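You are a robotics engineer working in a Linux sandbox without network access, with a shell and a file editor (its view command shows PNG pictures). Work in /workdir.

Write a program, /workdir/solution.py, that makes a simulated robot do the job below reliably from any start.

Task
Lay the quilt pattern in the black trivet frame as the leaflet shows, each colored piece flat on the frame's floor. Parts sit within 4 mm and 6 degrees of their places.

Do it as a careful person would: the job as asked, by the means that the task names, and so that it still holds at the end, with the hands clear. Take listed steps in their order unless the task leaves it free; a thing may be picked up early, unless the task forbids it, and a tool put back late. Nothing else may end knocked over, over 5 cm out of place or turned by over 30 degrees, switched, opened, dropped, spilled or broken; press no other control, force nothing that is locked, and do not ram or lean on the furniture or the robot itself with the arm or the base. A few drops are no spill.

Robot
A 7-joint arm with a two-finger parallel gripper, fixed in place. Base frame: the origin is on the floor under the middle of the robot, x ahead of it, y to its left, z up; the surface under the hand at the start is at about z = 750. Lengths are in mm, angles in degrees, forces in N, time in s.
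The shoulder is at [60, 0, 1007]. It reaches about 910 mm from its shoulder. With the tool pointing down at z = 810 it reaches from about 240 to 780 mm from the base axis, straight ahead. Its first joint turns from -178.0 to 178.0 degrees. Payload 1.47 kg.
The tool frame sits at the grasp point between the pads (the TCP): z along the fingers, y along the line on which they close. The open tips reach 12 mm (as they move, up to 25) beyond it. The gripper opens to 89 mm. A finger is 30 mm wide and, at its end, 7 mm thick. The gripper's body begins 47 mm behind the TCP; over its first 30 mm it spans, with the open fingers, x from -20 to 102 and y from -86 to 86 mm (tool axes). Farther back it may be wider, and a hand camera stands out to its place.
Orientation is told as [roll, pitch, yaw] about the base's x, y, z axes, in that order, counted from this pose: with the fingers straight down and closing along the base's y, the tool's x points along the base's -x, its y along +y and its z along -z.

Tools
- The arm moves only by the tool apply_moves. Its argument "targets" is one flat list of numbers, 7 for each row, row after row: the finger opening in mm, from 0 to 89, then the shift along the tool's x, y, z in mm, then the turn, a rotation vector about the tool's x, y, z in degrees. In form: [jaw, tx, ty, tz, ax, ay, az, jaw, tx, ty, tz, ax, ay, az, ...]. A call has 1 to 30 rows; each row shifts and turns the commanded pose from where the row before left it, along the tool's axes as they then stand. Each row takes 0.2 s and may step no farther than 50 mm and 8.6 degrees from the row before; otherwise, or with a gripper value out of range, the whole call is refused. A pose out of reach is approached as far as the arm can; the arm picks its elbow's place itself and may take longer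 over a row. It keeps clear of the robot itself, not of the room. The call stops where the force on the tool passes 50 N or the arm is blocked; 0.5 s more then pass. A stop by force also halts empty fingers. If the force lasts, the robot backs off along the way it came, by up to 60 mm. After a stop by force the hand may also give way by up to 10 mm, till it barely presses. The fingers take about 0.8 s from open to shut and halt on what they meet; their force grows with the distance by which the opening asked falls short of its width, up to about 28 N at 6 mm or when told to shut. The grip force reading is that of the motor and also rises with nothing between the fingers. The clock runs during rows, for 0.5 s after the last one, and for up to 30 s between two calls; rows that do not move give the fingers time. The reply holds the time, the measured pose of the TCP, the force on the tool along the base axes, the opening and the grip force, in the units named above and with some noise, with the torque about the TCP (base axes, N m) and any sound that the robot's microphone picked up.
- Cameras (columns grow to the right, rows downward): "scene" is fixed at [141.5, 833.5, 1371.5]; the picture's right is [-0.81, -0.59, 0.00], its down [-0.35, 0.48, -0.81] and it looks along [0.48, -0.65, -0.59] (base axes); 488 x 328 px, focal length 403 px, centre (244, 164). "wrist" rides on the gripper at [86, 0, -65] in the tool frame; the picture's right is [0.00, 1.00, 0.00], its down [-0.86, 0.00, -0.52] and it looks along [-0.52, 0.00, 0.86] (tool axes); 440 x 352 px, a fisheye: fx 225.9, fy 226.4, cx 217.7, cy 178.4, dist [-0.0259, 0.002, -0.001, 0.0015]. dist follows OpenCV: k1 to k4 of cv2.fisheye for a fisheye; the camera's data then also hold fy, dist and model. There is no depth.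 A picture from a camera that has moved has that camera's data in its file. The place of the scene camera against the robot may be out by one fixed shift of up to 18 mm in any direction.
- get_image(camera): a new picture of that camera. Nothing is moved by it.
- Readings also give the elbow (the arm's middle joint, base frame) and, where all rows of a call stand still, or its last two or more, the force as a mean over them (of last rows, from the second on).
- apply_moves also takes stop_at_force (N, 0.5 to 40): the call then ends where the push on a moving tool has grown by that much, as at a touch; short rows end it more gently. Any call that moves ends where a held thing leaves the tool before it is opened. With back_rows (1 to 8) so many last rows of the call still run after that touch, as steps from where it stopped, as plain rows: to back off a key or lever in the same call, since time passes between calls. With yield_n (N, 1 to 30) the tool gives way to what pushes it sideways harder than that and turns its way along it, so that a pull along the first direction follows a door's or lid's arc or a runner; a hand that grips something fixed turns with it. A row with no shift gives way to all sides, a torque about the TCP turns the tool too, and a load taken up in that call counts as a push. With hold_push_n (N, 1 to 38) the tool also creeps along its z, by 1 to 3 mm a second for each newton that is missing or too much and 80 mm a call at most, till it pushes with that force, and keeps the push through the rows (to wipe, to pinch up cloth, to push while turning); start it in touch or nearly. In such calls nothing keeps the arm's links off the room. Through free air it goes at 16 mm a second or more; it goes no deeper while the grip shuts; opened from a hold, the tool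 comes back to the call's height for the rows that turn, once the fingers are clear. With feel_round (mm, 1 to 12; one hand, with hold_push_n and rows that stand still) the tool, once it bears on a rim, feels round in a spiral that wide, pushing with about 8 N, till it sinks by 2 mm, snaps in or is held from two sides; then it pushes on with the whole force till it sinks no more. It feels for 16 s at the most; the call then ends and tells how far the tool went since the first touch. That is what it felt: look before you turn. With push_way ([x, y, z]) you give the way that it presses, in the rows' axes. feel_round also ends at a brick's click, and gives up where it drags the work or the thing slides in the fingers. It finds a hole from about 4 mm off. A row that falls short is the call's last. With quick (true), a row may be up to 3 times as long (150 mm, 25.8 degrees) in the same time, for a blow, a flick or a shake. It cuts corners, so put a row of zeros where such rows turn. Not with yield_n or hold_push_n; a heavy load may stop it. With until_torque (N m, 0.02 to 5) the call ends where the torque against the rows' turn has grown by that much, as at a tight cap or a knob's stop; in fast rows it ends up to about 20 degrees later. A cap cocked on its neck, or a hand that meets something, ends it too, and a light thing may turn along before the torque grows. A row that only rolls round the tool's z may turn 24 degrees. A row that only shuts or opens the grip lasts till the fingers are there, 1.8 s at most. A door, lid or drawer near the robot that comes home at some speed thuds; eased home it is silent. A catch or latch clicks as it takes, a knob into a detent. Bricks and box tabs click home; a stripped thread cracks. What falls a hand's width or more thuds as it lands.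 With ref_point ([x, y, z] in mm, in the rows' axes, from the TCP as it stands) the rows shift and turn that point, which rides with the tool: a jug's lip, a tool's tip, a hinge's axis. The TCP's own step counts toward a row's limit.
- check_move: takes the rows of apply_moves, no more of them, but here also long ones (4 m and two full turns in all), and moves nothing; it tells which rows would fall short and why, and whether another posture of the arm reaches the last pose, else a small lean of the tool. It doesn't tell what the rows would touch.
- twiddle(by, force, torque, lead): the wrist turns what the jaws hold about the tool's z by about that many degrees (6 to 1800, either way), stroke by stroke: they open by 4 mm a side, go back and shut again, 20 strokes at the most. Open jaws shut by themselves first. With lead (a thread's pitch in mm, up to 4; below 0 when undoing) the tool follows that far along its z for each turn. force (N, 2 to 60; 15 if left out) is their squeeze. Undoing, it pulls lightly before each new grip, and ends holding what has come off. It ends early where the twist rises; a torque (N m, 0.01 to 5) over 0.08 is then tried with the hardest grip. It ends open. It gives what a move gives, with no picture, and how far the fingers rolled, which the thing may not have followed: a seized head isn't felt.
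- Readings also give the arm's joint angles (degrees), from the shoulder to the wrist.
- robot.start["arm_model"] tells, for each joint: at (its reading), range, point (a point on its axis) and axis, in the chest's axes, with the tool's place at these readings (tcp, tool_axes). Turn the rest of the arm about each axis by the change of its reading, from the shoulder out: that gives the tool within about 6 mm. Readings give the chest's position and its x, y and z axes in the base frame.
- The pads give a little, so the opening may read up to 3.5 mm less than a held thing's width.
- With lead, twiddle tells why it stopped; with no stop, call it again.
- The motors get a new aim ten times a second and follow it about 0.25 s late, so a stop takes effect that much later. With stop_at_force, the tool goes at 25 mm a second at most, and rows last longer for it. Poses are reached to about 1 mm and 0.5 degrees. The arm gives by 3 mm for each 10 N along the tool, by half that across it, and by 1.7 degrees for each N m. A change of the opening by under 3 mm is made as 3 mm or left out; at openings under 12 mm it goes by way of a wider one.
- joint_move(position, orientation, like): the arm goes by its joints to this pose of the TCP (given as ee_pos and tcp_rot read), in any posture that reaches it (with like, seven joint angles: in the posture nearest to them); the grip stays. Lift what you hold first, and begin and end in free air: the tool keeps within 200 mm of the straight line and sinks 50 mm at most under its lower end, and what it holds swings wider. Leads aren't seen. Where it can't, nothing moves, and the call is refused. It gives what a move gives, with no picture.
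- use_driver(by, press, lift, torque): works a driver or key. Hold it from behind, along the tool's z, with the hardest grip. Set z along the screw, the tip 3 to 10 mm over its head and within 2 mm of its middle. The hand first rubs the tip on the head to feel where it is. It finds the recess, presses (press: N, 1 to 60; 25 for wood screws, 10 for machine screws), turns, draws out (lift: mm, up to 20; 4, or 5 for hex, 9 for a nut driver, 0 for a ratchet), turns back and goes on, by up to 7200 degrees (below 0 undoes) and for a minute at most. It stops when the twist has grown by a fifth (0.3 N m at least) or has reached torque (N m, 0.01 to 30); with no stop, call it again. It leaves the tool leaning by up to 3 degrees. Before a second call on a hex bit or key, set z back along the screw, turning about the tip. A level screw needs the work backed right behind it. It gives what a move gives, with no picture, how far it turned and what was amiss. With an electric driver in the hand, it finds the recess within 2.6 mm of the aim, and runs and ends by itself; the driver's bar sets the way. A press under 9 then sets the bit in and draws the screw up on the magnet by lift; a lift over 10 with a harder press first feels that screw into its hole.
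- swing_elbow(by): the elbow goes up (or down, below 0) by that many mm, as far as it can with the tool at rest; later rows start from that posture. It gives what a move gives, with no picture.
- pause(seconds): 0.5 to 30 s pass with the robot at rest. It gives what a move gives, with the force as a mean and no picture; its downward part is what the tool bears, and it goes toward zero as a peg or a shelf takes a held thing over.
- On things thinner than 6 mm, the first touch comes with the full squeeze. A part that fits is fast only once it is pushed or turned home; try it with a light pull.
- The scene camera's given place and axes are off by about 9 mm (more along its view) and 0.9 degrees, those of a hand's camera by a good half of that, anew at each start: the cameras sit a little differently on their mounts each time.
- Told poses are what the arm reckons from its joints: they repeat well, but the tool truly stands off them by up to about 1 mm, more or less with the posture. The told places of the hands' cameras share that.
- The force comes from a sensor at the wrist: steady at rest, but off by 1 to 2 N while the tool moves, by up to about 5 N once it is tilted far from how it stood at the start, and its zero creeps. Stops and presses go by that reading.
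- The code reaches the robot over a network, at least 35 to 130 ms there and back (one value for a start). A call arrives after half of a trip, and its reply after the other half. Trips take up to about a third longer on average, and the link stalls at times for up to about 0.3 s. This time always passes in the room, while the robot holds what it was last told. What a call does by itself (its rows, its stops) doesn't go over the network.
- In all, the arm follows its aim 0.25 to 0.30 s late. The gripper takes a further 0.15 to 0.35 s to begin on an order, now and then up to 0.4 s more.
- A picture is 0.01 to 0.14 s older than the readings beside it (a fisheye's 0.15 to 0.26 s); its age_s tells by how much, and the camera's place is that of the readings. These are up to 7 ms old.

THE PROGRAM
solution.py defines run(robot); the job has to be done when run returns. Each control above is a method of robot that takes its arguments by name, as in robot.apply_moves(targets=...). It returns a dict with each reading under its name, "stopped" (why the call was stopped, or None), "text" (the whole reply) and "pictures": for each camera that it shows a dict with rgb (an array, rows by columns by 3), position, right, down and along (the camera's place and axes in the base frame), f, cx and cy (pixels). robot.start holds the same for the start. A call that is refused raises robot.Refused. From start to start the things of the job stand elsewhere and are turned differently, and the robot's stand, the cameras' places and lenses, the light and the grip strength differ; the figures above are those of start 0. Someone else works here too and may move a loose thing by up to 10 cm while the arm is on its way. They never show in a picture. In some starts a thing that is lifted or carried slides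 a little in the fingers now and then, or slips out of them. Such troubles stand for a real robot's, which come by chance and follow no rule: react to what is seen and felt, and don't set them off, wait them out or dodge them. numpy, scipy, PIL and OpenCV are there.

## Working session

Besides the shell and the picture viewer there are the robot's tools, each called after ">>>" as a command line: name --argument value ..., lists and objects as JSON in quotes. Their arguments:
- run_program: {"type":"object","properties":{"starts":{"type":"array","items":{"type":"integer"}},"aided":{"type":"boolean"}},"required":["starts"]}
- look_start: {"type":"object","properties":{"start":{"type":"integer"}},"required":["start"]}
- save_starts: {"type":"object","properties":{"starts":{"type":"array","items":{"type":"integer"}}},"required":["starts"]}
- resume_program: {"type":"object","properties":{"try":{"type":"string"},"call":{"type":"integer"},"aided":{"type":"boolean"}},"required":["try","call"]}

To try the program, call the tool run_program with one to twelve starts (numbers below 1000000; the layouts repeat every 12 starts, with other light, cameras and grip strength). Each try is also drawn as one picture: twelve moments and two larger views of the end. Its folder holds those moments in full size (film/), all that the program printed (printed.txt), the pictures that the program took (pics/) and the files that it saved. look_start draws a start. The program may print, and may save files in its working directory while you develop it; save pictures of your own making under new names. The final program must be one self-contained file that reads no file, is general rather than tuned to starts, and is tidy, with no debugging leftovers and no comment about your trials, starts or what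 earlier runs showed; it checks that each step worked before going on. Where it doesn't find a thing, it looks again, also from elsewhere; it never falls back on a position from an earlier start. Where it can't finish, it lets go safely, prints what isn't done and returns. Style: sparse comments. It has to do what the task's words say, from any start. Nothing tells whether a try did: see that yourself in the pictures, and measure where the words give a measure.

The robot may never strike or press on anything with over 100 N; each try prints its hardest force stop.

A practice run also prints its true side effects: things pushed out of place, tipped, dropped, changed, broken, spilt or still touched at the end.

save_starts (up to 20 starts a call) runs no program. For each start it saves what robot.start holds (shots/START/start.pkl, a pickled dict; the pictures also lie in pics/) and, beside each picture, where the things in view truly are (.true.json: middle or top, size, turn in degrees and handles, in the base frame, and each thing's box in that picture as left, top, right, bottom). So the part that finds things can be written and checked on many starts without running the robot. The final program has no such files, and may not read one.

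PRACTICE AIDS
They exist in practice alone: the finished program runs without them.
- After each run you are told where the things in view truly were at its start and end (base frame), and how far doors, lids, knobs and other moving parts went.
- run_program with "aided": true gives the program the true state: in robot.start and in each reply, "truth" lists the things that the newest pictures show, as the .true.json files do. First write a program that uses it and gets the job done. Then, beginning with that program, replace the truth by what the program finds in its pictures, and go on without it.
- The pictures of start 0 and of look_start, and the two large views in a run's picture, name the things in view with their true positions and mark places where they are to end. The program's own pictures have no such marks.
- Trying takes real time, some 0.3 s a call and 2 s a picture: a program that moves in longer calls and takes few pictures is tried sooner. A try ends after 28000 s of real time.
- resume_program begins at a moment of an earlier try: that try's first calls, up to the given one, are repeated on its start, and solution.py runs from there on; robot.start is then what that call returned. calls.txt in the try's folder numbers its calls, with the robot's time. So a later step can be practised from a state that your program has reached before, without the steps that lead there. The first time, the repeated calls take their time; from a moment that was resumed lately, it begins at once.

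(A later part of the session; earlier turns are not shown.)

View /workdir/v/a.png

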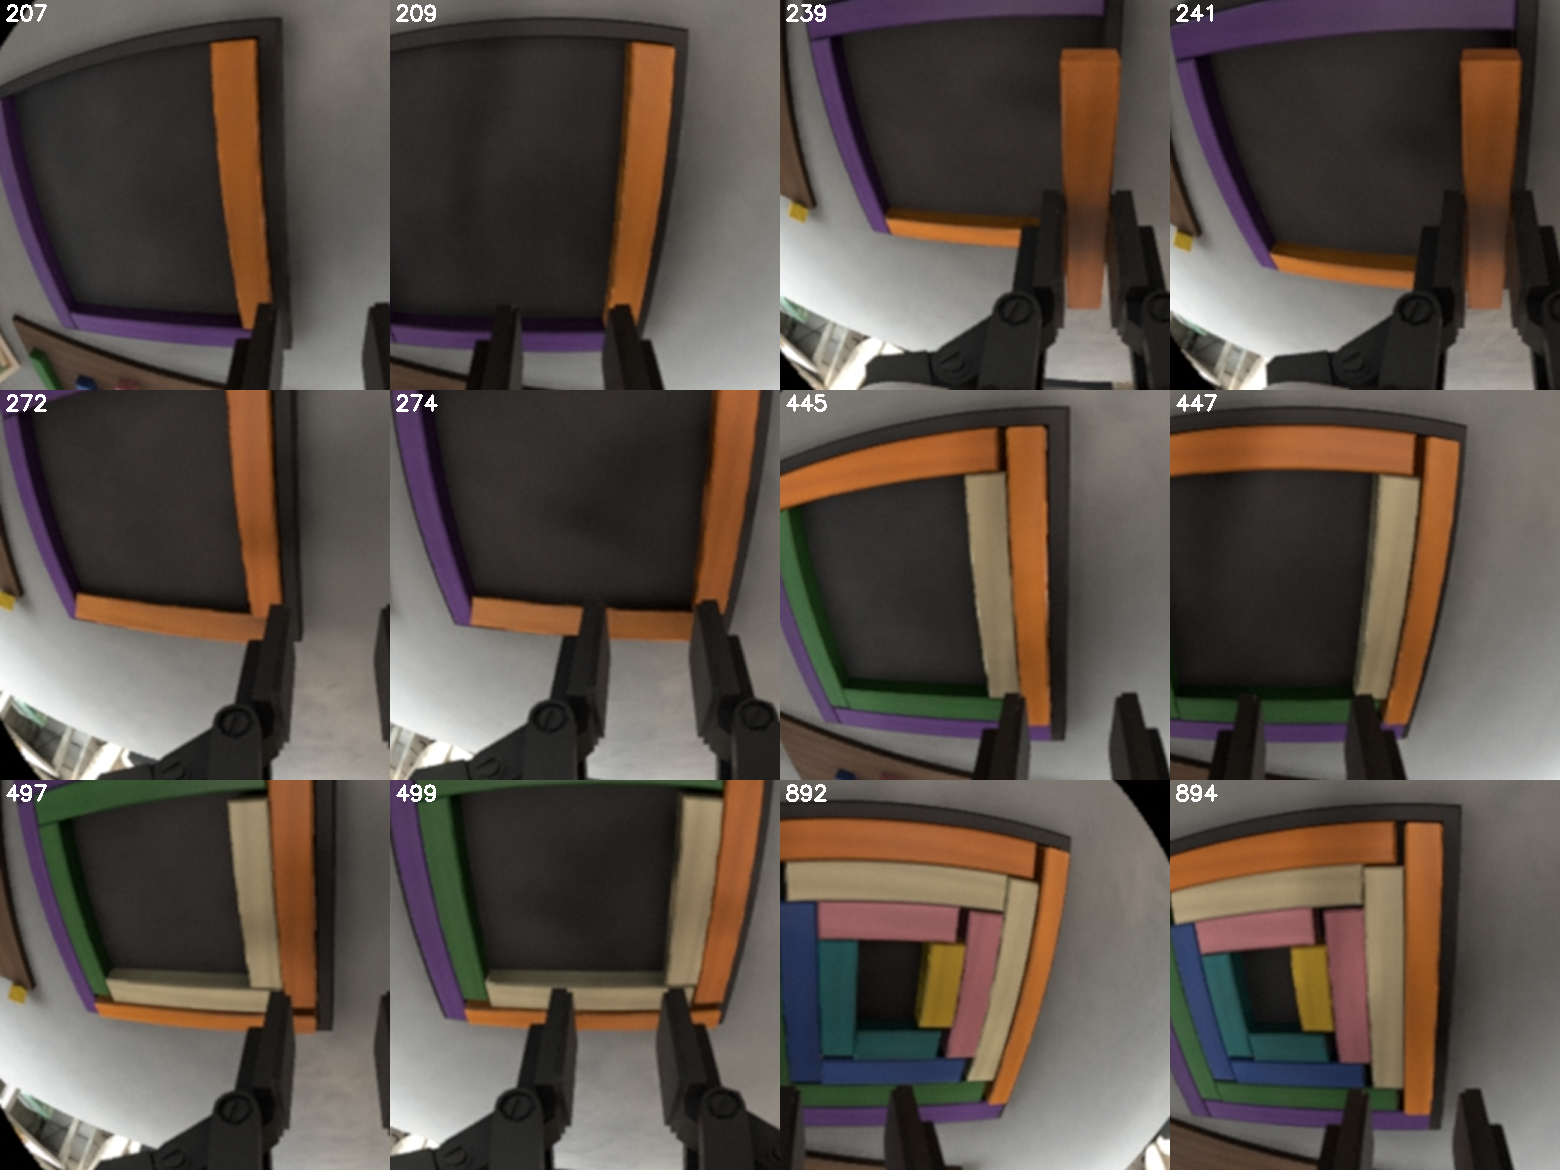

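```bash
cd /workdir && cmp solution.py final_v10.py && echo same && wc -l src/*.py && cat src/g_job.py
```

```text
same
  124 src/a_geom.py
  303 src/b_eye.py
  144 src/c_arm.py
  171 src/d_find.py
  141 src/e_pieces.py
  191 src/f_plan.py
  534 src/g_job.py
 1608 total


CARRY = TABLE + 80

# Offset from the frame, then the tool's spin, pitch and roll.
CALIBRATION_VIEWS = [
    ((-45, 55, 95), 180, 0, 0), ((-20, 0, 80), 180, 0, 25), ((-10, 0, 85), 105, 0, 0), ((0, 30, 85), 90, 32, 0),
    ((10, 0, 100), 35, 20, 0), ((-45, -55, 95), 180, 0, 0), ((-20, 0, 80), 180, 0, -25), ((-10, 0, 85), 255, 0, 0),
    ((0, -30, 85), 270, 32, 0), ((0, 0, 120), 325, 0, 0),
]


class Job:
    def __init__(self, robot):
        self.arm, self.pieces = Arm(robot), pattern()
        self.frame, self.boards, self.leaflet = None, [], []
        self.piece = self.held = None
        self.tops = []

    def boxes(self, *but):
        return [p.box for p in self.pieces if p.box is not None and p not in but]

    def obstacles(self, *but):
        frame = frame_parts(self.frame) if self.frame else []
        return self.boards + self.leaflet + frame + self.boxes(*but)

    def in_frame(self, point):
        return self.frame is not None and np.abs(self.frame.local(point)[:2]).max() < INNER + 2

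    def clear(self, waypoints):
        obstacles, load = self.obstacles(), skin(self.held, 12) if self.held else None
        for a, b in zip(waypoints, waypoints[1:]):
            for p, R in between(a, b, 30):
                if reach_left(p, R) < 1 or radius(p) < 250 or room((p, R), self.arm.jaw, obstacles) < 6:
                    return False
                if self.held and gap(p + load @ R.T, obstacles) < 6:
                    return False
        return True

    def travel(self, goal, rest=2):
        """Goes from free air to free air, by way of higher and nearer poses if the straight line isn't clear."""
        def drawn_in(pose, most, z):
            p = polar(min(radius(pose[0]), most), azimuth(pose[0]), max(pose[0][2], z))
            return p, pose[1]

        start = self.arm.aim
        routes = [[goal]] + [[drawn_in(start, most, z), drawn_in(goal, most, z), goal]
                             for most, z in ((900, CARRY + 10), (620, CARRY + 10), (520, CARRY + 50))]
        route = next((r for r in routes if self.clear([start] + r)), routes[-1])
        return self.arm.go(*route, rest=rest)

    def open(self, jaw):
        """Sets the opening for the next move, unless a piece is held."""
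        if self.held is None:
            self.arm.jaw = float(jaw)

    def look_from(self, pose):
        self.travel(pose)
        return self.arm.look()

    def views(self, point, yaw, height, apart):
        """Two poses that see a point from either side of a line through it, leaning out if it is far."""
        obstacles, base = self.obstacles(), np.array([*point[:2], TABLE + height])
        options = [(0, spin, 30) for spin in spins(point, yaw) + [180]]
        options += [(28, 180, back) for back in range(50, 300, 15)]
        for outward, spin, back in options:
            R = posed(base, outward, spin)[1]
            poses = [(base - unit(R[:, 0] * [1, 1, 0]) * back + R[:, 1] * side, R) for side in (-apart, apart)]
            if all(reachable(*pose) and room(pose, self.arm.jaw, obstacles) > 10 for pose in poses):
                return sorted(poses, key=lambda pose: norm(pose[0] - self.arm.aim[0]))
        return [posed(polar(330, azimuth(point) + side, base[2])) for side in (-8, 8)]

    def look_at(self, point, yaw, height=85, apart=42):
        self.open(30)
        return [self.look_from(pose) for pose in self.views(point, yaw, height, apart)]

    def sweep(self, shift=0.0):
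        self.open(89)
        far = [(590, 28, angle) for angle in (-30, -12, 6, 24, 42)]
        near = [(470, 0, angle) for angle in (46, 26, 6, -14, -34)]
        return [self.look_from(posed(polar(r + shift, angle + shift / 5, TABLE + 205), outward))
                for r, outward, angle in far + near]

    def tidy_posture(self):
        """The arm's own choice of posture creeps; this brings the elbow back up."""
        joints = self.arm.reading["joint angles"]
        if abs(joints[2]) > 50 or abs(joints[4]) > 70:
            pose = posed(polar(430, azimuth(self.arm.aim[0]), TABLE + 230))
            self.travel(pose)
            log('  posture', joints)
            self.arm.unfold(pose)

    def place_frame(self, frame):
        """Takes a new pose of the frame, along with what lies in it."""
        old = self.frame or frame_at(frame.c, -90)
        frame = frame_at(frame.c, old.yaw + wrap(frame.yaw - old.yaw, 90))
        for piece in self.pieces:
            if piece.box is not None and self.in_frame(piece.box.c):
                piece.box = piece.box.seen_from(old.c, old.R).carried(frame.c, frame.R)
        self.frame = frame

    def calibrate(self):
        """Finds the camera's mount from views of the empty frame; False if the frame moved meanwhile."""
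        self.arm.camera.error = np.zeros(6)
        shots = [self.look_from(posed(self.frame.c + [-20, 0, 150]))]
        self.place_frame(spot_frame(shots, self.frame.c[:2], (130, 130)))
        for offset, spin, pitch, roll in CALIBRATION_VIEWS:
            p, R = posed(self.frame.c + offset, 0, spin)
            pose = (p, R @ turn(Y * pitch) @ turn(X * roll))
            if reachable(*pose) and room(pose, self.arm.jaw, self.obstacles()) > 15:
                shots.append(self.look_from(pose))
        frame, share = fit_frame(self.frame, shots, calibrate=True, reaches=(20, 14, 8, 5, 2.5, 2, 1.5, 1.5))
        self.place_frame(frame)
        log('calibrated', share, self.arm.camera.error.round(2), self.frame.c.round(1), round(self.frame.yaw, 1))
        return share > 0.6

    def study(self):
        """Finds the frame, the leaflet, the boards and the pieces."""
        self.arm.unfold(posed(polar(430, 0, 1000)))
        for attempt in range(4):
            shots = self.sweep(-15 * attempt)
            self.leaflet = find_leaflet(shots)
            self.place_frame(spot_frame(shots, TABLE_MIDDLE, (280, 480), self.leaflet))
            if self.calibrate() or self.calibrate():
                self.take_stock(shots)
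                return True
        return False

    def take_stock(self, shots, wanted=None):
        self.leaflet = find_leaflet(shots) or self.leaflet
        self.boards = find_boards(shots)
        self.refresh(shots, TABLE_MIDDLE, TABLE_EXTENT, wanted)

    def track_frame(self, shots):
        """Follows the frame in these pictures, also if it has been moved."""
        laid = [p for p in self.pieces if p.laid]
        others = self.boxes(*laid) + [self.held.carried(s.p, s.R) for s in shots if self.held]
        frame, share = fit_frame(self.frame, shots, laid, others)
        if share < 0.7:
            guess = spot_frame(shots, self.frame.c[:2], (130, 130))
            guess = frame_at(guess.c, self.frame.yaw + wrap(guess.yaw - self.frame.yaw, 90))
            frame, share = max((frame, share), fit_frame(guess, shots, laid, others), key=lambda fit: fit[1])
        log('  frame %.2f' % share, (frame.c - self.frame.c)[:2].round(1), round(frame.yaw - self.frame.yaw, 2), end='')
        if share > 0.55:
            self.place_frame(frame)
        return share > 0.55

    def find_frame(self):
        """Looks for the frame from higher up, then all over the table."""
        if self.track_frame(self.look_at(self.frame.c, azimuth(self.frame.c), 170, 50)):
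            return True
        self.place_frame(spot_frame(self.sweep(), TABLE_MIDDLE, (280, 480), self.leaflet))
        return self.track_frame(self.look_at(self.frame.c, azimuth(self.frame.c), 130, 50))

    def refresh(self, shots, middle, extent, wanted=None):
        """Looks anew for the wanted piece, for lost ones and for those whose poses the pictures deny."""
        def stale(piece):
            if piece.box is None or piece is wanted:
                return True
            near = closest(shots, piece.box, 2)
            return len(near) > 1 and overlap(piece.box, piece.colour, near, self.obstacles(piece))[0] < 0.4

        loose = [p for p in self.pieces if not p.laid and p is not self.piece]
        for colour in dict.fromkeys(p.colour for p in loose if stale(p)):
            group = [p for p in loose if p.colour == colour and (stale(p) or len(closest(shots, p.box, 3)) > 2)]
            self.assign(group, shots, middle, extent, wanted)

    def assign(self, group, shots, middle, extent, wanted):
        """Gives pieces of one colour the poses that together explain the pictures best."""
        colour, others = group[0].colour, self.obstacles(*group)
        fixed = [p.box for p in self.pieces if p.box and p not in group and (p.laid or p.colour == colour)]
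        hiding = self.leaflet + [p.box.grown(2.5) for p in self.pieces if p.box in fixed and p.colour == colour]
        found = sightings(group, shots, middle, extent, hiding, others, wanted)
        for piece in group:
            near = closest(shots, piece.box, 4) if piece.box else []
            if len(near) > 1:
                found.append((piece, *judge(piece.box, colour, near, others), near))
        near = closest(shots, wanted.home(self.frame), 4) if wanted in group else []
        if len(near) > 1:
            found.append((wanted, *self.fit_in_slot(wanted, near, others), near))
        options = {piece: [(1.05, None, 0, [])] for piece in group}
        for piece, score, box, near in found:
            if apart(box, fixed):
                options[piece].append((score - 0.4 * doubt(box, colour, near, hiding, others), box, score, near))
        choices = [choice for choice in itertools.product(*options.values())
                   if all(apart(a[1], [b[1]]) for a, b in itertools.combinations(choice, 2) if a[1] and b[1])]
        for piece, (worth, box, score, near) in zip(group, max(choices, key=lambda c: sum(o[0] for o in c))):
            if box:
                levels = (FLOOR, FLOOR + THICK) if self.in_frame(box.c) else (0, 8)
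                better, box = settled(score, box, colour, near, others, np.add(levels, TABLE))
                worth += better - score
            piece.score, piece.box = worth, box
            log('   see', piece, '%.2f' % worth, box and (box.c.round(1), round(box.yaw), round(box.tilt)), [round(float(o[0]), 2) for o in options[piece][1:]])

    def fit_in_slot(self, piece, shots, others):
        """The slot fixes the piece's lengthwise place, which like-coloured neighbours would blur."""
        return levelled(piece.home(self.frame), piece.colour, shots, others, TABLE + FLOOR, lengthwise=0.05)

    def locate(self, piece, around):
        """Looks at a piece from close by, searching further afield if it isn't there."""
        for attempt in range(6):
            if piece.box is None and around is None:
                shots = self.sweep(10 - 10 * attempt)
                self.track_frame(closest(shots, self.frame, 2) or shots)
                self.take_stock(shots, piece)
                if piece.box is None:
                    continue
            known = piece.box is not None
            middle = piece.box.c if known else around
            if known:
                shots = self.look_at(middle, piece.box.yaw + 35 * attempt, 85 + 9 * attempt, 42 - 4 * attempt)
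            else:
                shots = self.look_at(middle, azimuth(middle), 170, 50)
            if self.frame.distance(middle) < 60:
                self.track_frame(shots)
            self.refresh(shots, middle[:2], (190, 190), piece)
            around = None
            if known and piece.box and norm(piece.box.c - middle) < 35 and piece.score > 1.45 - 0.12 * attempt:
                return True
        return False

    def pick(self, piece, grasp):
        """Takes the piece and lifts it; False if that failed."""
        arm = self.arm
        self.open(grasp.jaw)
        if not self.travel(backed(grasp.pose, 36)):
            return False
        filled, stray = overlap(piece.box, piece.colour, [arm.look()], self.obstacles(piece))
        log('pick', piece, 'true', grasp.true, grasp.aligned, 'lean', attitude(*grasp.pose)[0].round(), round(attitude(*grasp.pose)[1]), 'jaw', round(grasp.jaw), 'fill %.2f %.2f' % (filled, stray))
        if filled < 0.7 or stray > 0.3:
            return False
        if not (arm.go(backed(grasp.pose, 17), step=12) and arm.go(grasp.pose, step=3.5, stop_at_force=5)
                and arm.correct(grasp.pose, stop_at_force=5)):
            log('  blocked', (arm.pose[0] - grasp.pose[0]).round(1), arm.reading['stopped'])
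            arm.go(backed(arm.aim, 40), step=15)
            return False
        taken, pose = arm.pinch(grasp.width), arm.pose
        held = squeezed(piece.box, pose)
        log('  width', arm.width, taken or 'MISSED', arm.reading['grip_force'], 'err', (pose[0] - grasp.pose[0]).round(1), arm.reading['contact_force'], 'held', held.c.round(1))
        if not taken:
            arm.grip(max(grasp.jaw, arm.width + 6))
            arm.go(backed(arm.aim, 40), step=15)
            return False
        self.piece, self.held, piece.box, piece.proud = piece, held, None, False
        low = held.carried(*pose)
        lift = CARRY - 40 - min(low.c[2] - low.rise, pose[0][2] - 35)
        arm.go(raised(arm.aim, 8), step=4)
        up = raised(arm.aim, max(lift - 8, 10))
        arm.go(up if reachable(*up, spare=1) else backed(arm.aim, 45), step=15)
        return self.still_held()

    def still_held(self):
        if self.arm.reading["stopped"]:
            self.arm.follow([], rest=2)
        if not self.arm.squeezing:
            log('  LOST at', self.arm.pose[0].round(), self.arm.reading['clock'])
            self.piece = self.held = None
        return self.held is not None

    def see_held(self, shot):
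        """Measures how the piece lies between the pads; False if it isn't seen about where it was taken."""
        colour, expected = self.piece.colour, self.held.carried(shot.p, shot.R)
        box, edges = fit_box(expected, colour, [shot], [], (4, 0.5, 1, 0.5, 1.5, 0.5), (2.5, 2, 1.5))
        log('  held %.2f %.2f' % (edges, overlap(box, colour, [shot], [])[0]), box.offset_from(expected).round(1))
        if edges < 0.45 or overlap(box, colour, [shot], [])[0] < 0.25:
            return False
        self.held = squared(box.seen_from(shot.p, shot.R))
        return True

    def held_well(self):
        """Whether the grip leaves the fingers room when the piece goes in."""
        if self.piece.roomy:
            fits = self.bite() < THICK - 1 and abs(self.held.c[0]) < self.held.half[0] - 17
        else:
            fits = self.bite() < 7.5
        return fits and self.held.tilt < 5

    def bite(self):
        """How far the finger ends reach down the held piece's sides."""
        return THICK / 2 - self.held.local(Z * tip_length(self.arm.width))[2]

    def let_go(self, jaw):
        self.piece.box = upright(self.held.carried(*self.arm.pose))
        self.piece = self.held = None
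        self.arm.grip(jaw, rest=2)
        self.arm.go(backed(self.arm.aim, 18), step=6)

    def set_down(self, roll_over=False):
        """Puts the piece on a bare part of the table, to be taken again."""
        arm, jaw = self.arm, 2 * np.abs(self.held.R[1]) @ self.held.half + (4 if roll_over else 8)
        near = (arm.aim[0] + self.frame.c) / 2
        options = [(roll_over, 48), (False, 48), (False, 24), (False, 0)]
        pose = next(filter(None, (plan_set_down(self.held, near, obstacles, jaw, *option)
                                  for obstacles in (self.obstacles(), []) for option in options)))
        self.travel(raised(pose, 40), rest=0)
        if self.still_held():
            arm.go(raised(pose, 14), step=12)
            arm.go(raised(pose, -8), step=2, stop_at_force=3)
            log('  set down', roll_over, pose[0].round(), (arm.pose[0] - pose[0]).round(1), arm.reading['contact_force'], arm.reading['joint angles'])
            arm.shift(Z * 1.2)
            self.let_go(jaw)
            arm.go(raised(backed(arm.aim, 20), 25), step=20)

    def goal(self, piece):
        """The piece's place, turned so that the camera is on the side away from the robot."""
        home = piece.home(self.frame)
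        turns = (0, 90, 180, 270) if piece.half[0] == piece.half[1] else (0, 180)
        boxes = [Box(home.c, home.R @ rz(a), home.half) for a in turns]
        return min(boxes, key=lambda box: abs(attitude(*holding(box, self.held))[1] - 180))

    def hover(self, piece, height, strict):
        """Holds the piece over its place and checks on the frame and on the grip."""
        for _ in range(4):
            before = self.goal(piece)
            self.travel(raised(holding(before, self.held), height))
            if not self.still_held():
                return False
            shot = self.arm.look()
            firm = (self.see_held(shot) or not strict) and self.held_well()
            if not self.track_frame([shot]):
                if not (self.find_frame() and self.still_held()):
                    return False
            elif norm(self.goal(piece).c - before.c) < 12:
                return firm
        return False

    def slide_in(self, piece, attempt):
        """Beside its place, one end goes in first and is slid home; then the other is lowered. False if it caught."""
        arm, goal, length = self.arm, self.goal(piece), piece.half[0]
        last = self.pieces[self.pieces.index(piece) - 1].home(self.frame)
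        end = (1 if goal.local(last.c)[0] > 0 else -1) * (-1) ** attempt
        forward, aside = goal.R[:, 0] * end, -18 * piece.outward(self.frame)

        def barrier(point):
            return RIM - FLOOR if np.abs(self.frame.local(point)[:2]).max() > INNER - 2 else THICK

        low, high = barrier(goal.c + forward * length), barrier(goal.c - forward * length)
        pitch = max(np.degrees(np.arctan((high - low + 6) / (2 * length))), 1.0)
        pivot = np.array([end * length, 0, 3 - THICK / 2])

        def pose(along, z, tilt):
            R = goal.R @ turn(Y * end * tilt)
            middle = goal.world(pivot) + aside + forward * along + Z * z - R @ pivot
            return holding(Box(middle, R, goal.half), self.held)

        above, inside = pose(-2.5, THICK + 3, pitch), pose(-2.5, low - 3.3, pitch)
        arm.go(above, step=6)
        arm.correct(above, within=0.7)
        zero = arm.force
        if not (arm.go(inside, step=2.5, stop_at_force=4) and arm.correct(inside, stop_at_force=4)):
            log('  CAUGHT going in', (arm.pose[0] - inside[0]).round(1))
            return False
        shift, twist = arm.aim[0] - inside[0], arm.aim[1] @ inside[1].T

        def move(along, z, tilt, force=12):
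            p, R = pose(along, z, tilt)
            return arm.go((p + shift, twist @ R), step=2.2, stop_at_force=force)

        for along in np.arange(1.2, 6, 0.8):
            move(along, low - 3.3, pitch)
            push = (zero - arm.force) @ forward
            if push > 2.2:
                break
        along -= push / 5
        if move(along, min(low - 3.3, high - 4), 0):
            move(along - 0.5, -2, 0, force=5)
            log('  slid', round(along, 1), round(push, 1), ((arm.pose[0] - pose(0, 0, 0)[0]) @ np.array([forward, aside / 18, Z]).T).round(1), arm.force)
            if (arm.pose[0] - pose(0, 0, 0)[0])[2] < 2.5:
                return arm.shift(Z * 0.3)
        log('  CAUGHT lowering')
        arm.shift(-1.5 * forward)
        return False

    def lower_in(self, piece, attempt):
        """The last pieces have play to spare: they go straight down until the fingers meet the quilt."""
        arm, goal = self.arm, self.goal(piece)
        p, R = holding(goal, self.held)
        p = p - 2.5 * piece.outward(self.frame) + goal.R @ rz(110 * attempt) @ X * (1.3 if attempt else 0)
        above = raised((p, R), THICK + 3)
        arm.go(above, step=6)
        arm.correct(above)
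        arm.shift(-Z * (THICK + 5 - self.bite()), step=2, stop_at_force=7)
        log('  lowered', (goal.R.T @ (arm.pose[0] - p - Z * self.bite())).round(1), arm.force, 'CAUGHT' * int((arm.pose[0] - p)[2] >= self.bite() + 2.5))
        return (arm.pose[0] - p)[2] < self.bite() + 2.5 and arm.shift(Z * 1.2)

    def lay(self, piece, tried):
        """Puts the held piece into the frame, or back on the table if it won't go."""
        self.held, insert = squared(self.held), self.slide_in if piece.roomy else self.lower_in
        for attempt in range(tried, tried + 3):
            if not all(self.hover(piece, height, tried < 2) for height in (55, 24)):
                break
            if insert(piece, attempt) and self.still_held():
                self.let_go(2 * piece.half[1] + 5)
                piece.box = Box([*piece.box.c[:2], TABLE + FLOOR + THICK / 2], rz(piece.box.yaw), piece.half)
                return True
            self.arm.shift(Z * 30, step=6)
            if not self.still_held():
                break
        if self.held:
            self.set_down()
        return False

    def poise(self, pose, height):
        """Brings the shut fingers to rest over a pose."""
        self.open(0)
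        if norm(self.arm.aim[0] - pose[0]) > 35:
            self.travel(backed(pose, 30))
        self.arm.go(raised(pose, height), step=8, rest=3)
        self.arm.correct(raised(pose, height), within=0.7)

    def push(self, piece, way, distance):
        """Pushes the piece along with the back of the shut fingers, if they fit in beside it."""
        arm, pose = self.arm, plan_push(piece.box, way, self.obstacles())
        if pose is None:
            return
        self.poise(pose, SHALLOW + 5)
        if arm.shift(-Z * (SHALLOW + 5), step=3, stop_at_force=4):
            start = arm.pose[0]
            arm.shift(way * (distance + 5.5), step=3, stop_at_force=6)
            gone = np.clip((arm.pose[0] - start) @ way - 4, 0, max(distance, 0))
            log('  push %.1f of %.1f' % ((arm.pose[0] - pose[0]) @ way - 4, distance), (start - pose[0]).round(1), arm.reading['contact_force'], arm.reading['stopped'] and 'STOP')
            piece.box = piece.box.carried(way * gone, np.eye(3))
            arm.shift(-way * 3.5, step=4)
        arm.shift(Z * (SHALLOW + 8), step=7)

    def drag(self, piece, way, force=4.0):
        """Presses the shut fingers on the piece and draws it along; gives the height that they end at."""
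        arm, pose = self.arm, plan_press(piece.box, way, self.obstacles(piece))
        if pose is None:
            log('  NO PRESS')
            return np.inf
        self.poise(pose, 7)
        zero, top = arm.force[2], np.inf
        if not arm.shift(-Z * 12, step=1.5, stop_at_force=3):
            for _ in range(4):
                lack = force - (arm.force[2] - zero)
                if lack < 0.8 or not arm.shift(-Z * min(lack / 3, 1.3)):
                    break
            log('  press', (arm.pose[0] - pose[0]).round(1), arm.force, 'way', way.round(1), end='')
            if way.any():
                arm.shift(way, step=3, stop_at_force=14)
            log(' ->', (arm.pose[0] - pose[0] - way).round(1), arm.force)
            top = arm.pose[0][2] + (hand_points(0)[0] @ arm.pose[1][2]).min()
        arm.shift(Z * 6, step=3)
        arm.go(raised(backed(arm.aim, 22), 8), step=15)
        return top

    def stands_proud(self, top):
        """Whether a piece's top, as felt, lies above those of the pieces laid so far."""
        return top > (np.median(self.tops) + 0.9 if self.tops else TABLE + FLOOR + THICK + 1.8)

    def in_slot(self, piece):
        home, box = piece.home(self.frame), piece.box
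        along, across, up = np.abs(home.local(box.c))
        return along < 7 and across < 30 and up < 9 and box.tilt < 35 \
            and abs(wrap(box.yaw - home.yaw, 90 if piece.half[0] == piece.half[1] else 180)) < 12

    def seat(self, piece, tolerance):
        """Moves a piece that lies in its slot home against its neighbour, and checks it by touch and sight."""
        home, outward = piece.home(self.frame), piece.outward(self.frame)
        if piece.proud:
            way = (home.c - piece.box.c + 3 * unit(piece.box.R[:, 2] * [1, 1, 0])) * [1, 1, 0]
        else:
            if outward.any():
                self.push(piece, outward, (home.c - piece.box.c) @ outward)
            way = outward * ((home.c - piece.box.c) @ outward + 4)
        top = self.drag(piece, way)
        piece.box, piece.proud = home, self.stands_proud(top)
        shots = self.look_at(home.c, home.yaw, 80, 32)
        if self.track_frame(shots):
            home = piece.home(self.frame)
            piece.score, piece.box = self.fit_in_slot(piece, shots, self.obstacles(piece))
            miss, twist = (home.c - piece.box.c) * [1, 1, 0], wrap(piece.box.yaw - home.yaw, 180)
            opening = miss @ outward + abs(np.radians(twist)) * piece.half[0]
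            piece.laid = piece.score > 1.25 and not piece.proud and opening < tolerance and norm(miss) < 3.2
            self.tops += [top] * int(piece.laid)
            log('  laid', piece, piece.laid, 'score %.2f along %.1f across %.1f twist %.1f open %.1f top %.1f' % (piece.score, miss @ home.R[:, 0], miss @ outward, twist, opening, top - TABLE - FLOOR - THICK), 't', self.arm.reading['clock'])

    def do(self, piece):
        around, misses, nudges, tried = None, 0, 0, 0
        for _ in range(14):
            self.tidy_posture()
            if not self.locate(piece, around):
                break
            around, obstacles = piece.box.c, self.obstacles(piece)
            if self.in_slot(piece) and nudges < 2:
                nudges += 1
                self.seat(piece, 1.2 + 0.6 * nudges)
            else:
                grasp = plan_grasp(piece.box, DEEP if piece.roomy else SHALLOW, obstacles, misses % 3 * 5)
                misses += 1
                if grasp is None or misses % 4 == 0:
                    log('SHOVE', piece)
                    self.drag(piece, plan_shove(piece.box, obstacles))
                elif self.pick(piece, grasp):
                    if not grasp.true:
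                        self.set_down(grasp.aligned)
                    elif self.lay(piece, tried):
                        self.seat(piece, 1.2)
                    around, misses, nudges, tried = self.arm.pose[0], 0, 0, tried + grasp.true
            if piece.laid:
                break
        return piece.laid

    def check_quilt(self):
        """Presses each piece down once more, since later ones may have tipped it, and looks at the whole."""
        for piece in self.pieces:
            piece.box = piece.home(self.frame)
        for piece in reversed(self.pieces):
            piece.laid = any(not self.stands_proud(self.drag(piece, np.zeros(3), force)) for force in (4, 12))
        shots = self.look_at(self.frame.c, azimuth(self.frame.c), 140, 45)
        if self.track_frame(shots) or self.find_frame():
            for piece in self.pieces:
                filled = overlap(piece.home(self.frame), piece.colour, shots, self.obstacles(piece))[0]
                log('  check', piece, piece.laid, '%.2f' % filled)
                piece.laid = piece.laid and filled > 0.4

    def withdraw(self):
        if self.held:
            self.set_down()
        self.open(60)
        self.travel(posed(polar(400, azimuth(self.arm.aim[0]), TABLE + 230)))


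def run(robot):
    job = Job(robot)
    try:
        if job.study() and all(job.do(piece) for piece in job.pieces):
            job.check_quilt()
    except robot.Refused as refusal:
        print("A move was refused:", refusal)
    job.withdraw()
    missing = [str(piece) for piece in job.pieces if not piece.laid]
    print("Not laid: " + ", ".join(missing) if missing else "The quilt is laid.")
```

```bash
cd /workdir && cat src/f_plan.py && cat src/c_arm.py
```

```text
DEEP, SHALLOW = 9.0, 5.5


def skin(box, step):
    """Points on a box's faces, at most `step` apart."""
    axes = [np.linspace(-h, h, int(np.ceil(2 * h / step)) + 1) for h in box.half]
    points = np.stack(np.meshgrid(*axes), -1).reshape(-1, 3)
    return box.world(points[(np.abs(points) > box.half - 1e-6).any(1)])


@functools.lru_cache(None)
def hand_points(jaw):
    """Points on the fingers, and on the rest of the hand and wrist."""
    boxes = hand_boxes(jaw) + [span((20, 104), (-32, 32), (-125, -47)), span((-50, 50), (-50, 50), (-290, -160))]
    return (np.vstack([skin(box, 4) for box in boxes[:2]] + [skin(box, 7.5) for box in boxes[2:4]]),
            np.vstack([skin(box, 11) for box in boxes[4:8]] + [skin(box, 18) for box in boxes[8:]]))


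def gap(points, obstacles):
    """The least distance of the points from the table and the obstacles."""
    least, middle = points[:, 2].min() - TABLE, points.mean(0)
    extent = np.linalg.norm(points - middle, axis=1).max()
    for box in obstacles:
        if box.distance(middle) - extent < least:
            least = min(least, box.distance(points).min())
    return float(least)


def apart(box, others):
    return all(other.distance(skin(box, 4)).min() > -4 for other in others if other.distance(box.c) < 90)


def room(pose, jaw, obstacles):
    """The free space round the hand; all but the fingers need 5 mm more."""
    p, R = pose
    ends, rest = hand_points(round(jaw))
    return min(gap(p + ends @ R.T, obstacles), gap(p + rest @ R.T, obstacles) - 5)


def backed(pose, by):
    return pose[0] - pose[1][:, 2] * by, pose[1]


def raised(pose, by):
    return pose[0] + Z * by, pose[1]


def holding(box, held):
    """The tool pose that puts a piece, which lies at `held` in the tool frame, where the box is."""
    R = box.R @ held.R.T
    return box.c - R @ held.c, R


def squared(held):
    """The same cuboid in the tool frame, with its x axis along the tool's and its z axis against the tool's."""
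    R = held.R if abs(held.R[0, 0]) > abs(held.R[0, 1]) else held.R @ rz(90)
    x, z = R[:, 0] * np.sign(R[0, 0]), -R[:, 2] * np.sign(R[2, 2])
    return Box(held.c, np.stack([x, np.cross(z, x), z], 1), held.half)


class Grasp:
    """A true grasp takes the top edge of a piece's sides squarely, as laying it needs."""

    def __init__(self, pose, width, jaw, true, aligned):
        self.pose, self.width, self.jaw, self.true, self.aligned = pose, width, jaw, true, aligned


def grasps(box, bite):
    """Ways to take a piece, the plainest first."""
    options = []
    for up, across in itertools.permutations(range(3), 2):
        top = box.R[:, up] * np.sign(box.R[2, up])
        along = 3 - up - across
        if top[2] < 0.55 or box.half[across] > 37:
            continue
        slack, spare = max(box.half[along] - 14, 0), np.clip(box.half[along] - 20, 0, 18)
        offsets = {0, -spare, spare, -slack, slack}
        for side, offset, pitch, roll, skew in itertools.product(
                (1, -1), offsets, (0, 15, -15, 28, -28, 40, -40), (0, 10, -10), (0, 15, -15, 30, -30)):
            aligned = pitch == roll == skew == 0
            true = aligned and up == 2 and box.half[across] == box.half[1] and abs(offset) <= spare
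            cost = abs(offset) / 40 + abs(pitch) / 15 + abs(roll) / 6 + abs(skew) / 12 + 3 * (not true)
            y = box.R[:, across] * side
            R = np.stack([np.cross(y, -top), y, -top], 1)
            cost += (across == 0) * 0.8 + 3 * (1 - top[2]) - 0.3 * R[:, 0] @ unit(box.c - SHOULDER)
            point = box.c + box.R[:, along] * offset + top * box.half[up]
            deepest = bite if true else DEEP if up == 2 else SHALLOW
            depths = [d for d in (DEEP, 7, SHALLOW) if d <= deepest] if aligned else (DEEP, 7)
            options.append((cost, R, point, top, 2 * box.half[[across, along]], (pitch, roll, skew), depths, true))
    for _, R, point, top, (width, length), (pitch, roll, skew), depths, true in sorted(options, key=lambda o: o[0]):
        R = R @ rz(skew) @ turn(X * roll) @ turn(Y * pitch)
        edge = np.array([-12 * np.sign(pitch), 0, tip_length(width) + 1 - np.cos(np.radians(pitch))])
        need = width + min(length, 30) * abs(np.sin(np.radians(skew))) * 1.2
        for depth, play in itertools.product(depths, (14, 7)):
            pose = (point - top * depth - R @ edge, R)
            if not (reachable(*pose) and reachable(*backed(pose, 45))):
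                break
            yield Grasp(pose, width, min(need + play, 89), true, pitch == roll == skew == 0)


def plan_grasp(box, bite, obstacles, skip):
    def free(grasp):
        jaws = (grasp.jaw, (grasp.jaw + grasp.width) / 2 + 1, grasp.width + 2)
        return (grasp.pose[1][2, 0] > -0.45
                and all(room(grasp.pose, jaw, obstacles) > 1 for jaw in jaws)
                and room(backed(grasp.pose, 25), grasp.jaw, obstacles) > 1)

    return next(itertools.islice(filter(free, grasps(box, bite)), skip, None), None)


def squeezed(box, pose):
    """Where a piece lies in the tool frame once the pads have squared it."""
    held = box.seen_from(*pose)
    k = int(np.abs(held.R[1]).argmax())
    y = held.R[:, k] * np.sign(held.R[1, k])
    fix = turn(unit(np.cross(y, Y)) * angle_between(y, Y))
    bite = Z * tip_length(0)
    return Box((bite + fix @ (held.c - bite)) * [1, 0, 1], fix @ held.R, held.half)


def free_spots(near, obstacles):
    """Bare places on the table within easy reach, the best first."""
    spots = np.array([polar(r, a, TABLE + 4) for r in range(300, 561, 20) for a in range(-48, 61, 3)])
    spots = spots[spots[:, 0] > 330]
    space = np.min([box.distance(spots) for box in obstacles] + [np.full(len(spots), 115.0)], 0)
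    return spots[np.argsort(np.linalg.norm(spots - near, axis=1) / 40 - space)]


def plan_set_down(held, near, obstacles, jaw, roll_over, most):
    """A tool pose that sets the held piece on the table as flat as a lean of at most so many degrees allows."""
    k = 2 if roll_over else int(np.abs(held.R[2]).argmax())
    for spot in free_spots(near, obstacles)[:60:4]:
        for spin, sign in itertools.product((180, 135, 225, 90, 270), (1, -1)):
            face = held.R[:, k] * sign
            tilt = angle_between(face, Z)
            if tilt > 105:
                continue
            R = posed(spot, 0, spin)[1] @ turn(unit(np.cross(face, Z)) * min(tilt, most))
            box = held.carried(np.zeros(3), R)
            pose = (np.array([*spot[:2], TABLE + box.rise]) - box.c, R)
            points = skin(held.carried(*pose), 8) + Z * 5
            if (reachable(*pose) and not wrist_straight(*pose) and R[2, 0] > -0.45
                    and room(raised(pose, 3), jaw, obstacles) > 1
                    and gap(points, [b.grown(15) for b in obstacles]) > 0):
                return pose
    return None


def plan_press(box, way, obstacles):
    """A pose of the shut fingers on top of a piece, from which they can drag it along `way`.

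    They press on its middle if they can, and on its nearest corner at the end of the arm's reach.
    """
    nearest = np.sign(box.local(SHOULDER)) * (box.half - 4)
    for share, spare in ((0, 6), (0.6, 6), (1, 6), (1, 3), (1, 0.5)):
        above = box.world(nearest * share) + Z * 100
        top = above - Z * box.entry(above, -Z)
        pitches = (0, 12, -12) if box.half[0] > 17 else (12, -12)
        turns = [posed(top, 0, spin)[1] @ turn(Y * pitch) for spin in spins(top, box.yaw) for pitch in pitches]
        for R in turns + [posed(top, outward)[1] for outward in (15, 28, 38, 46, 52, 57, 61)]:
            tips = hand_points(0)[0] @ R.T
            pose = (top - tips[tips[:, 2] < tips[:, 2].min() + 0.5].mean(0), R)
            if all(reachable(p, R, spare) and room((p + Z * 4, R), 0, obstacles) > 1
                   for p in (pose[0], pose[0] + way, backed(pose, 25)[0])):
                return pose
    return None


def plan_push(box, way, obstacles):
    """A pose of the shut fingers beside a piece, from which their back can push it along `way`."""
    point = box.c - way * (box.half[1] + 11) + Z * (box.rise - SHALLOW + tip_length(0))
    pose = posed(point, 0, spins(point, heading(way) + 90)[0])
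    return pose if reachable(*pose) and room(pose, 0, obstacles) > 1 else None


def plan_shove(box, obstacles):
    """The drag that brings a piece into the clear and nearer the robot."""
    higher = [o for o in obstacles if o.c[2] + o.rise > box.c[2] - box.rise + 3]
    points, inward = skin(box.grown(-1), 5), unit((SHOULDER - box.c) * [1, 1, 0])

    def space(way):
        return min([o.distance(points + way).min() for o in higher] + [22])

    def worth(way):
        if min(space(way * t) for t in (0.2, 0.4, 0.6, 0.8, 1)) < min(space(0), 2) - 1.5:
            return -100
        return space(way) + way @ inward * (0.6 if radius(box.c) > 620 else 0.02)

    return max((rz(box.yaw + angle) @ X * length for angle in range(0, 360, 15) for length in (12, 24, 45)), key=worth)


def azimuth(p):
    return heading(p - SHOULDER)


def polar(radius, angle, z):
    return SHOULDER * [1, 1, 0] + rz(angle) @ [radius, 0, z]


def radius(p):
    return norm((p - SHOULDER)[:2])


def attitude(p, R):
    """The tool's lean (a rotation vector) and spin against the arm's plane; at spin 180 the camera is outermost."""
    local = rz(-azimuth(p)) @ R
    lean = unit(np.cross(-Z, local[:, 2])) * angle_between(-Z, local[:, 2])
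    return lean, heading((turn(-lean) @ local @ DOWN)[:, 0]) % 360


def posed(p, outward=0.0, spin=180.0):
    return p, rz(azimuth(p)) @ turn(-Y * outward) @ rz(spin) @ DOWN


def spins(p, yaw):
    """The two spins that set the tool's x along a heading, the one farther from the last joint's stop first."""
    return sorted(((yaw - azimuth(p) + k) % 360 for k in (0, 180)), key=lambda a: abs(a - 180))


def wrist_straight(p, R):
    """Leaning outward near the robot straightens the wrist, where the arm follows badly."""
    lean = attitude(p, R)[0]
    return -lean[1] > max((radius(p) - 330) / 9, 5) and abs(lean[0]) < 20


def reach_left(p, R):
    q = R.T @ (SHOULDER - p) + Z * 246.8
    return 648.9 - np.hypot(np.hypot(q[0], q[1]) - 76, q[2])


def reachable(p, R, spare=6.0):
    return reach_left(p, R) > spare and radius(p) > 260 and 18 < attitude(p, R)[1] < 342


def between(a, b, step=45.0):
    """Poses from a to b that never take the last joint across its stop."""
    (lean_a, spin_a), (lean_b, spin_b) = attitude(*a), attitude(*b)
    swing = abs(spin_b - spin_a + azimuth(b[0]) - azimuth(a[0])) + norm(lean_b - lean_a)

    def pose(t):
        p = a[0] + (b[0] - a[0]) * t
        return p, rz(azimuth(p)) @ turn(lean_a + (lean_b - lean_a) * t) @ rz(spin_a + (spin_b - spin_a) * t) @ DOWN

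    for count in itertools.count(int(np.ceil(max(norm(b[0] - a[0]) / step, swing / 7, 1)))):
        poses = [pose(k / count) for k in range(1, count + 1)]
        if all(norm(rotvec(R.T @ Q)) < 8.4 for (_, R), (_, Q) in zip([a] + poses, poses)):
            return poses


class Arm:
    """Moves the tool through absolute poses; `aim` is the pose last asked for, `pose` the one measured."""

    def __init__(self, robot):
        self.robot, self.camera = robot, Camera(robot.start)
        self.reading = robot.start
        self.aim, self.jaw = self.pose, 89.0

    @property
    def pose(self):
        return np.array(self.reading["ee_pos"], float), tool_axes(self.reading)

    @property
    def width(self):
        return self.reading["gripper_width"]

    @property
    def force(self):
        return np.array(self.reading["contact_force"], float)

    @property
    def squeezing(self):
        return self.reading["grip_force"] > 6

    def follow(self, poses, rest=0, **options):
        """Returns False if the move was stopped."""
        rows, (p, R) = [], self.aim
        for q, Q in poses:
            rows.append([self.jaw, *(R.T @ (q - p)), *rotvec(R.T @ Q)])
            p, R = q, Q
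        rows += [[self.jaw, 0, 0, 0, 0, 0, 0]] * rest
        for k in range(0, len(rows), 30):
            self.reading = self.robot.apply_moves(targets=np.ravel(rows[k:k + 30]).tolist(), **options)
            if self.reading["stopped"]:
                self.aim = self.pose
                return False
        self.aim = (p, R)
        if norm(self.pose[0] - p) > 8:
            self.aim = self.pose
        return True

    def go(self, *waypoints, step=45.0, rest=0, **options):
        legs = zip((self.aim, *waypoints), waypoints)
        return self.follow([pose for a, b in legs for pose in between(a, b, step)], rest, **options)

    def shift(self, by, **options):
        return self.go((self.aim[0] + by, self.aim[1]), **options)

    def correct(self, goal, within=0.5, tries=3, **options):
        """Takes out what the joints' friction has left between the tool and the goal."""
        for _ in range(tries):
            p, R = self.pose
            miss, twist = goal[0] - p, rotvec(goal[1] @ R.T)
            if np.abs(miss).max() < within and np.abs(twist).max() < 0.6 * within:
                break
            if not self.go((self.aim[0] + 0.8 * miss, turn(0.8 * twist) @ self.aim[1]), **options):
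                return False
        return True

    def grip(self, jaw, rest=1):
        self.jaw = float(np.clip(jaw, 0, 89))
        self.follow([], rest)
        return self.width

    def pinch(self, width):
        """Closes in stages and no farther than it takes: shut hard on a poor bite, the fingers jump off."""
        for past in (-1.6, 2.2, 5.4):
            if not -1.5 < self.grip(width - past) - width < 2.8 or self.reading["grip_force"] > 12:
                break
        return self.squeezing and abs(self.width - width) < 2

    def unfold(self, pose):
        """Goes to a pose by the joints, with the elbow up."""
        p, R = pose
        angles = Rotation.from_matrix(R @ DOWN).as_euler("xyz", degrees=True)
        like = [azimuth(p), 0, 0, 110, 0, 70, 180 - attitude(p, R)[1]]
        try:
            self.reading = self.robot.joint_move(position=p.tolist(), orientation=angles.tolist(), like=like)
            self.aim = self.pose
        except self.robot.Refused:
            self.go(pose)

    def look(self):
        return Shot(self.camera, self.robot.get_image(camera="wrist")["pictures"]["wrist"], self.reading)
```

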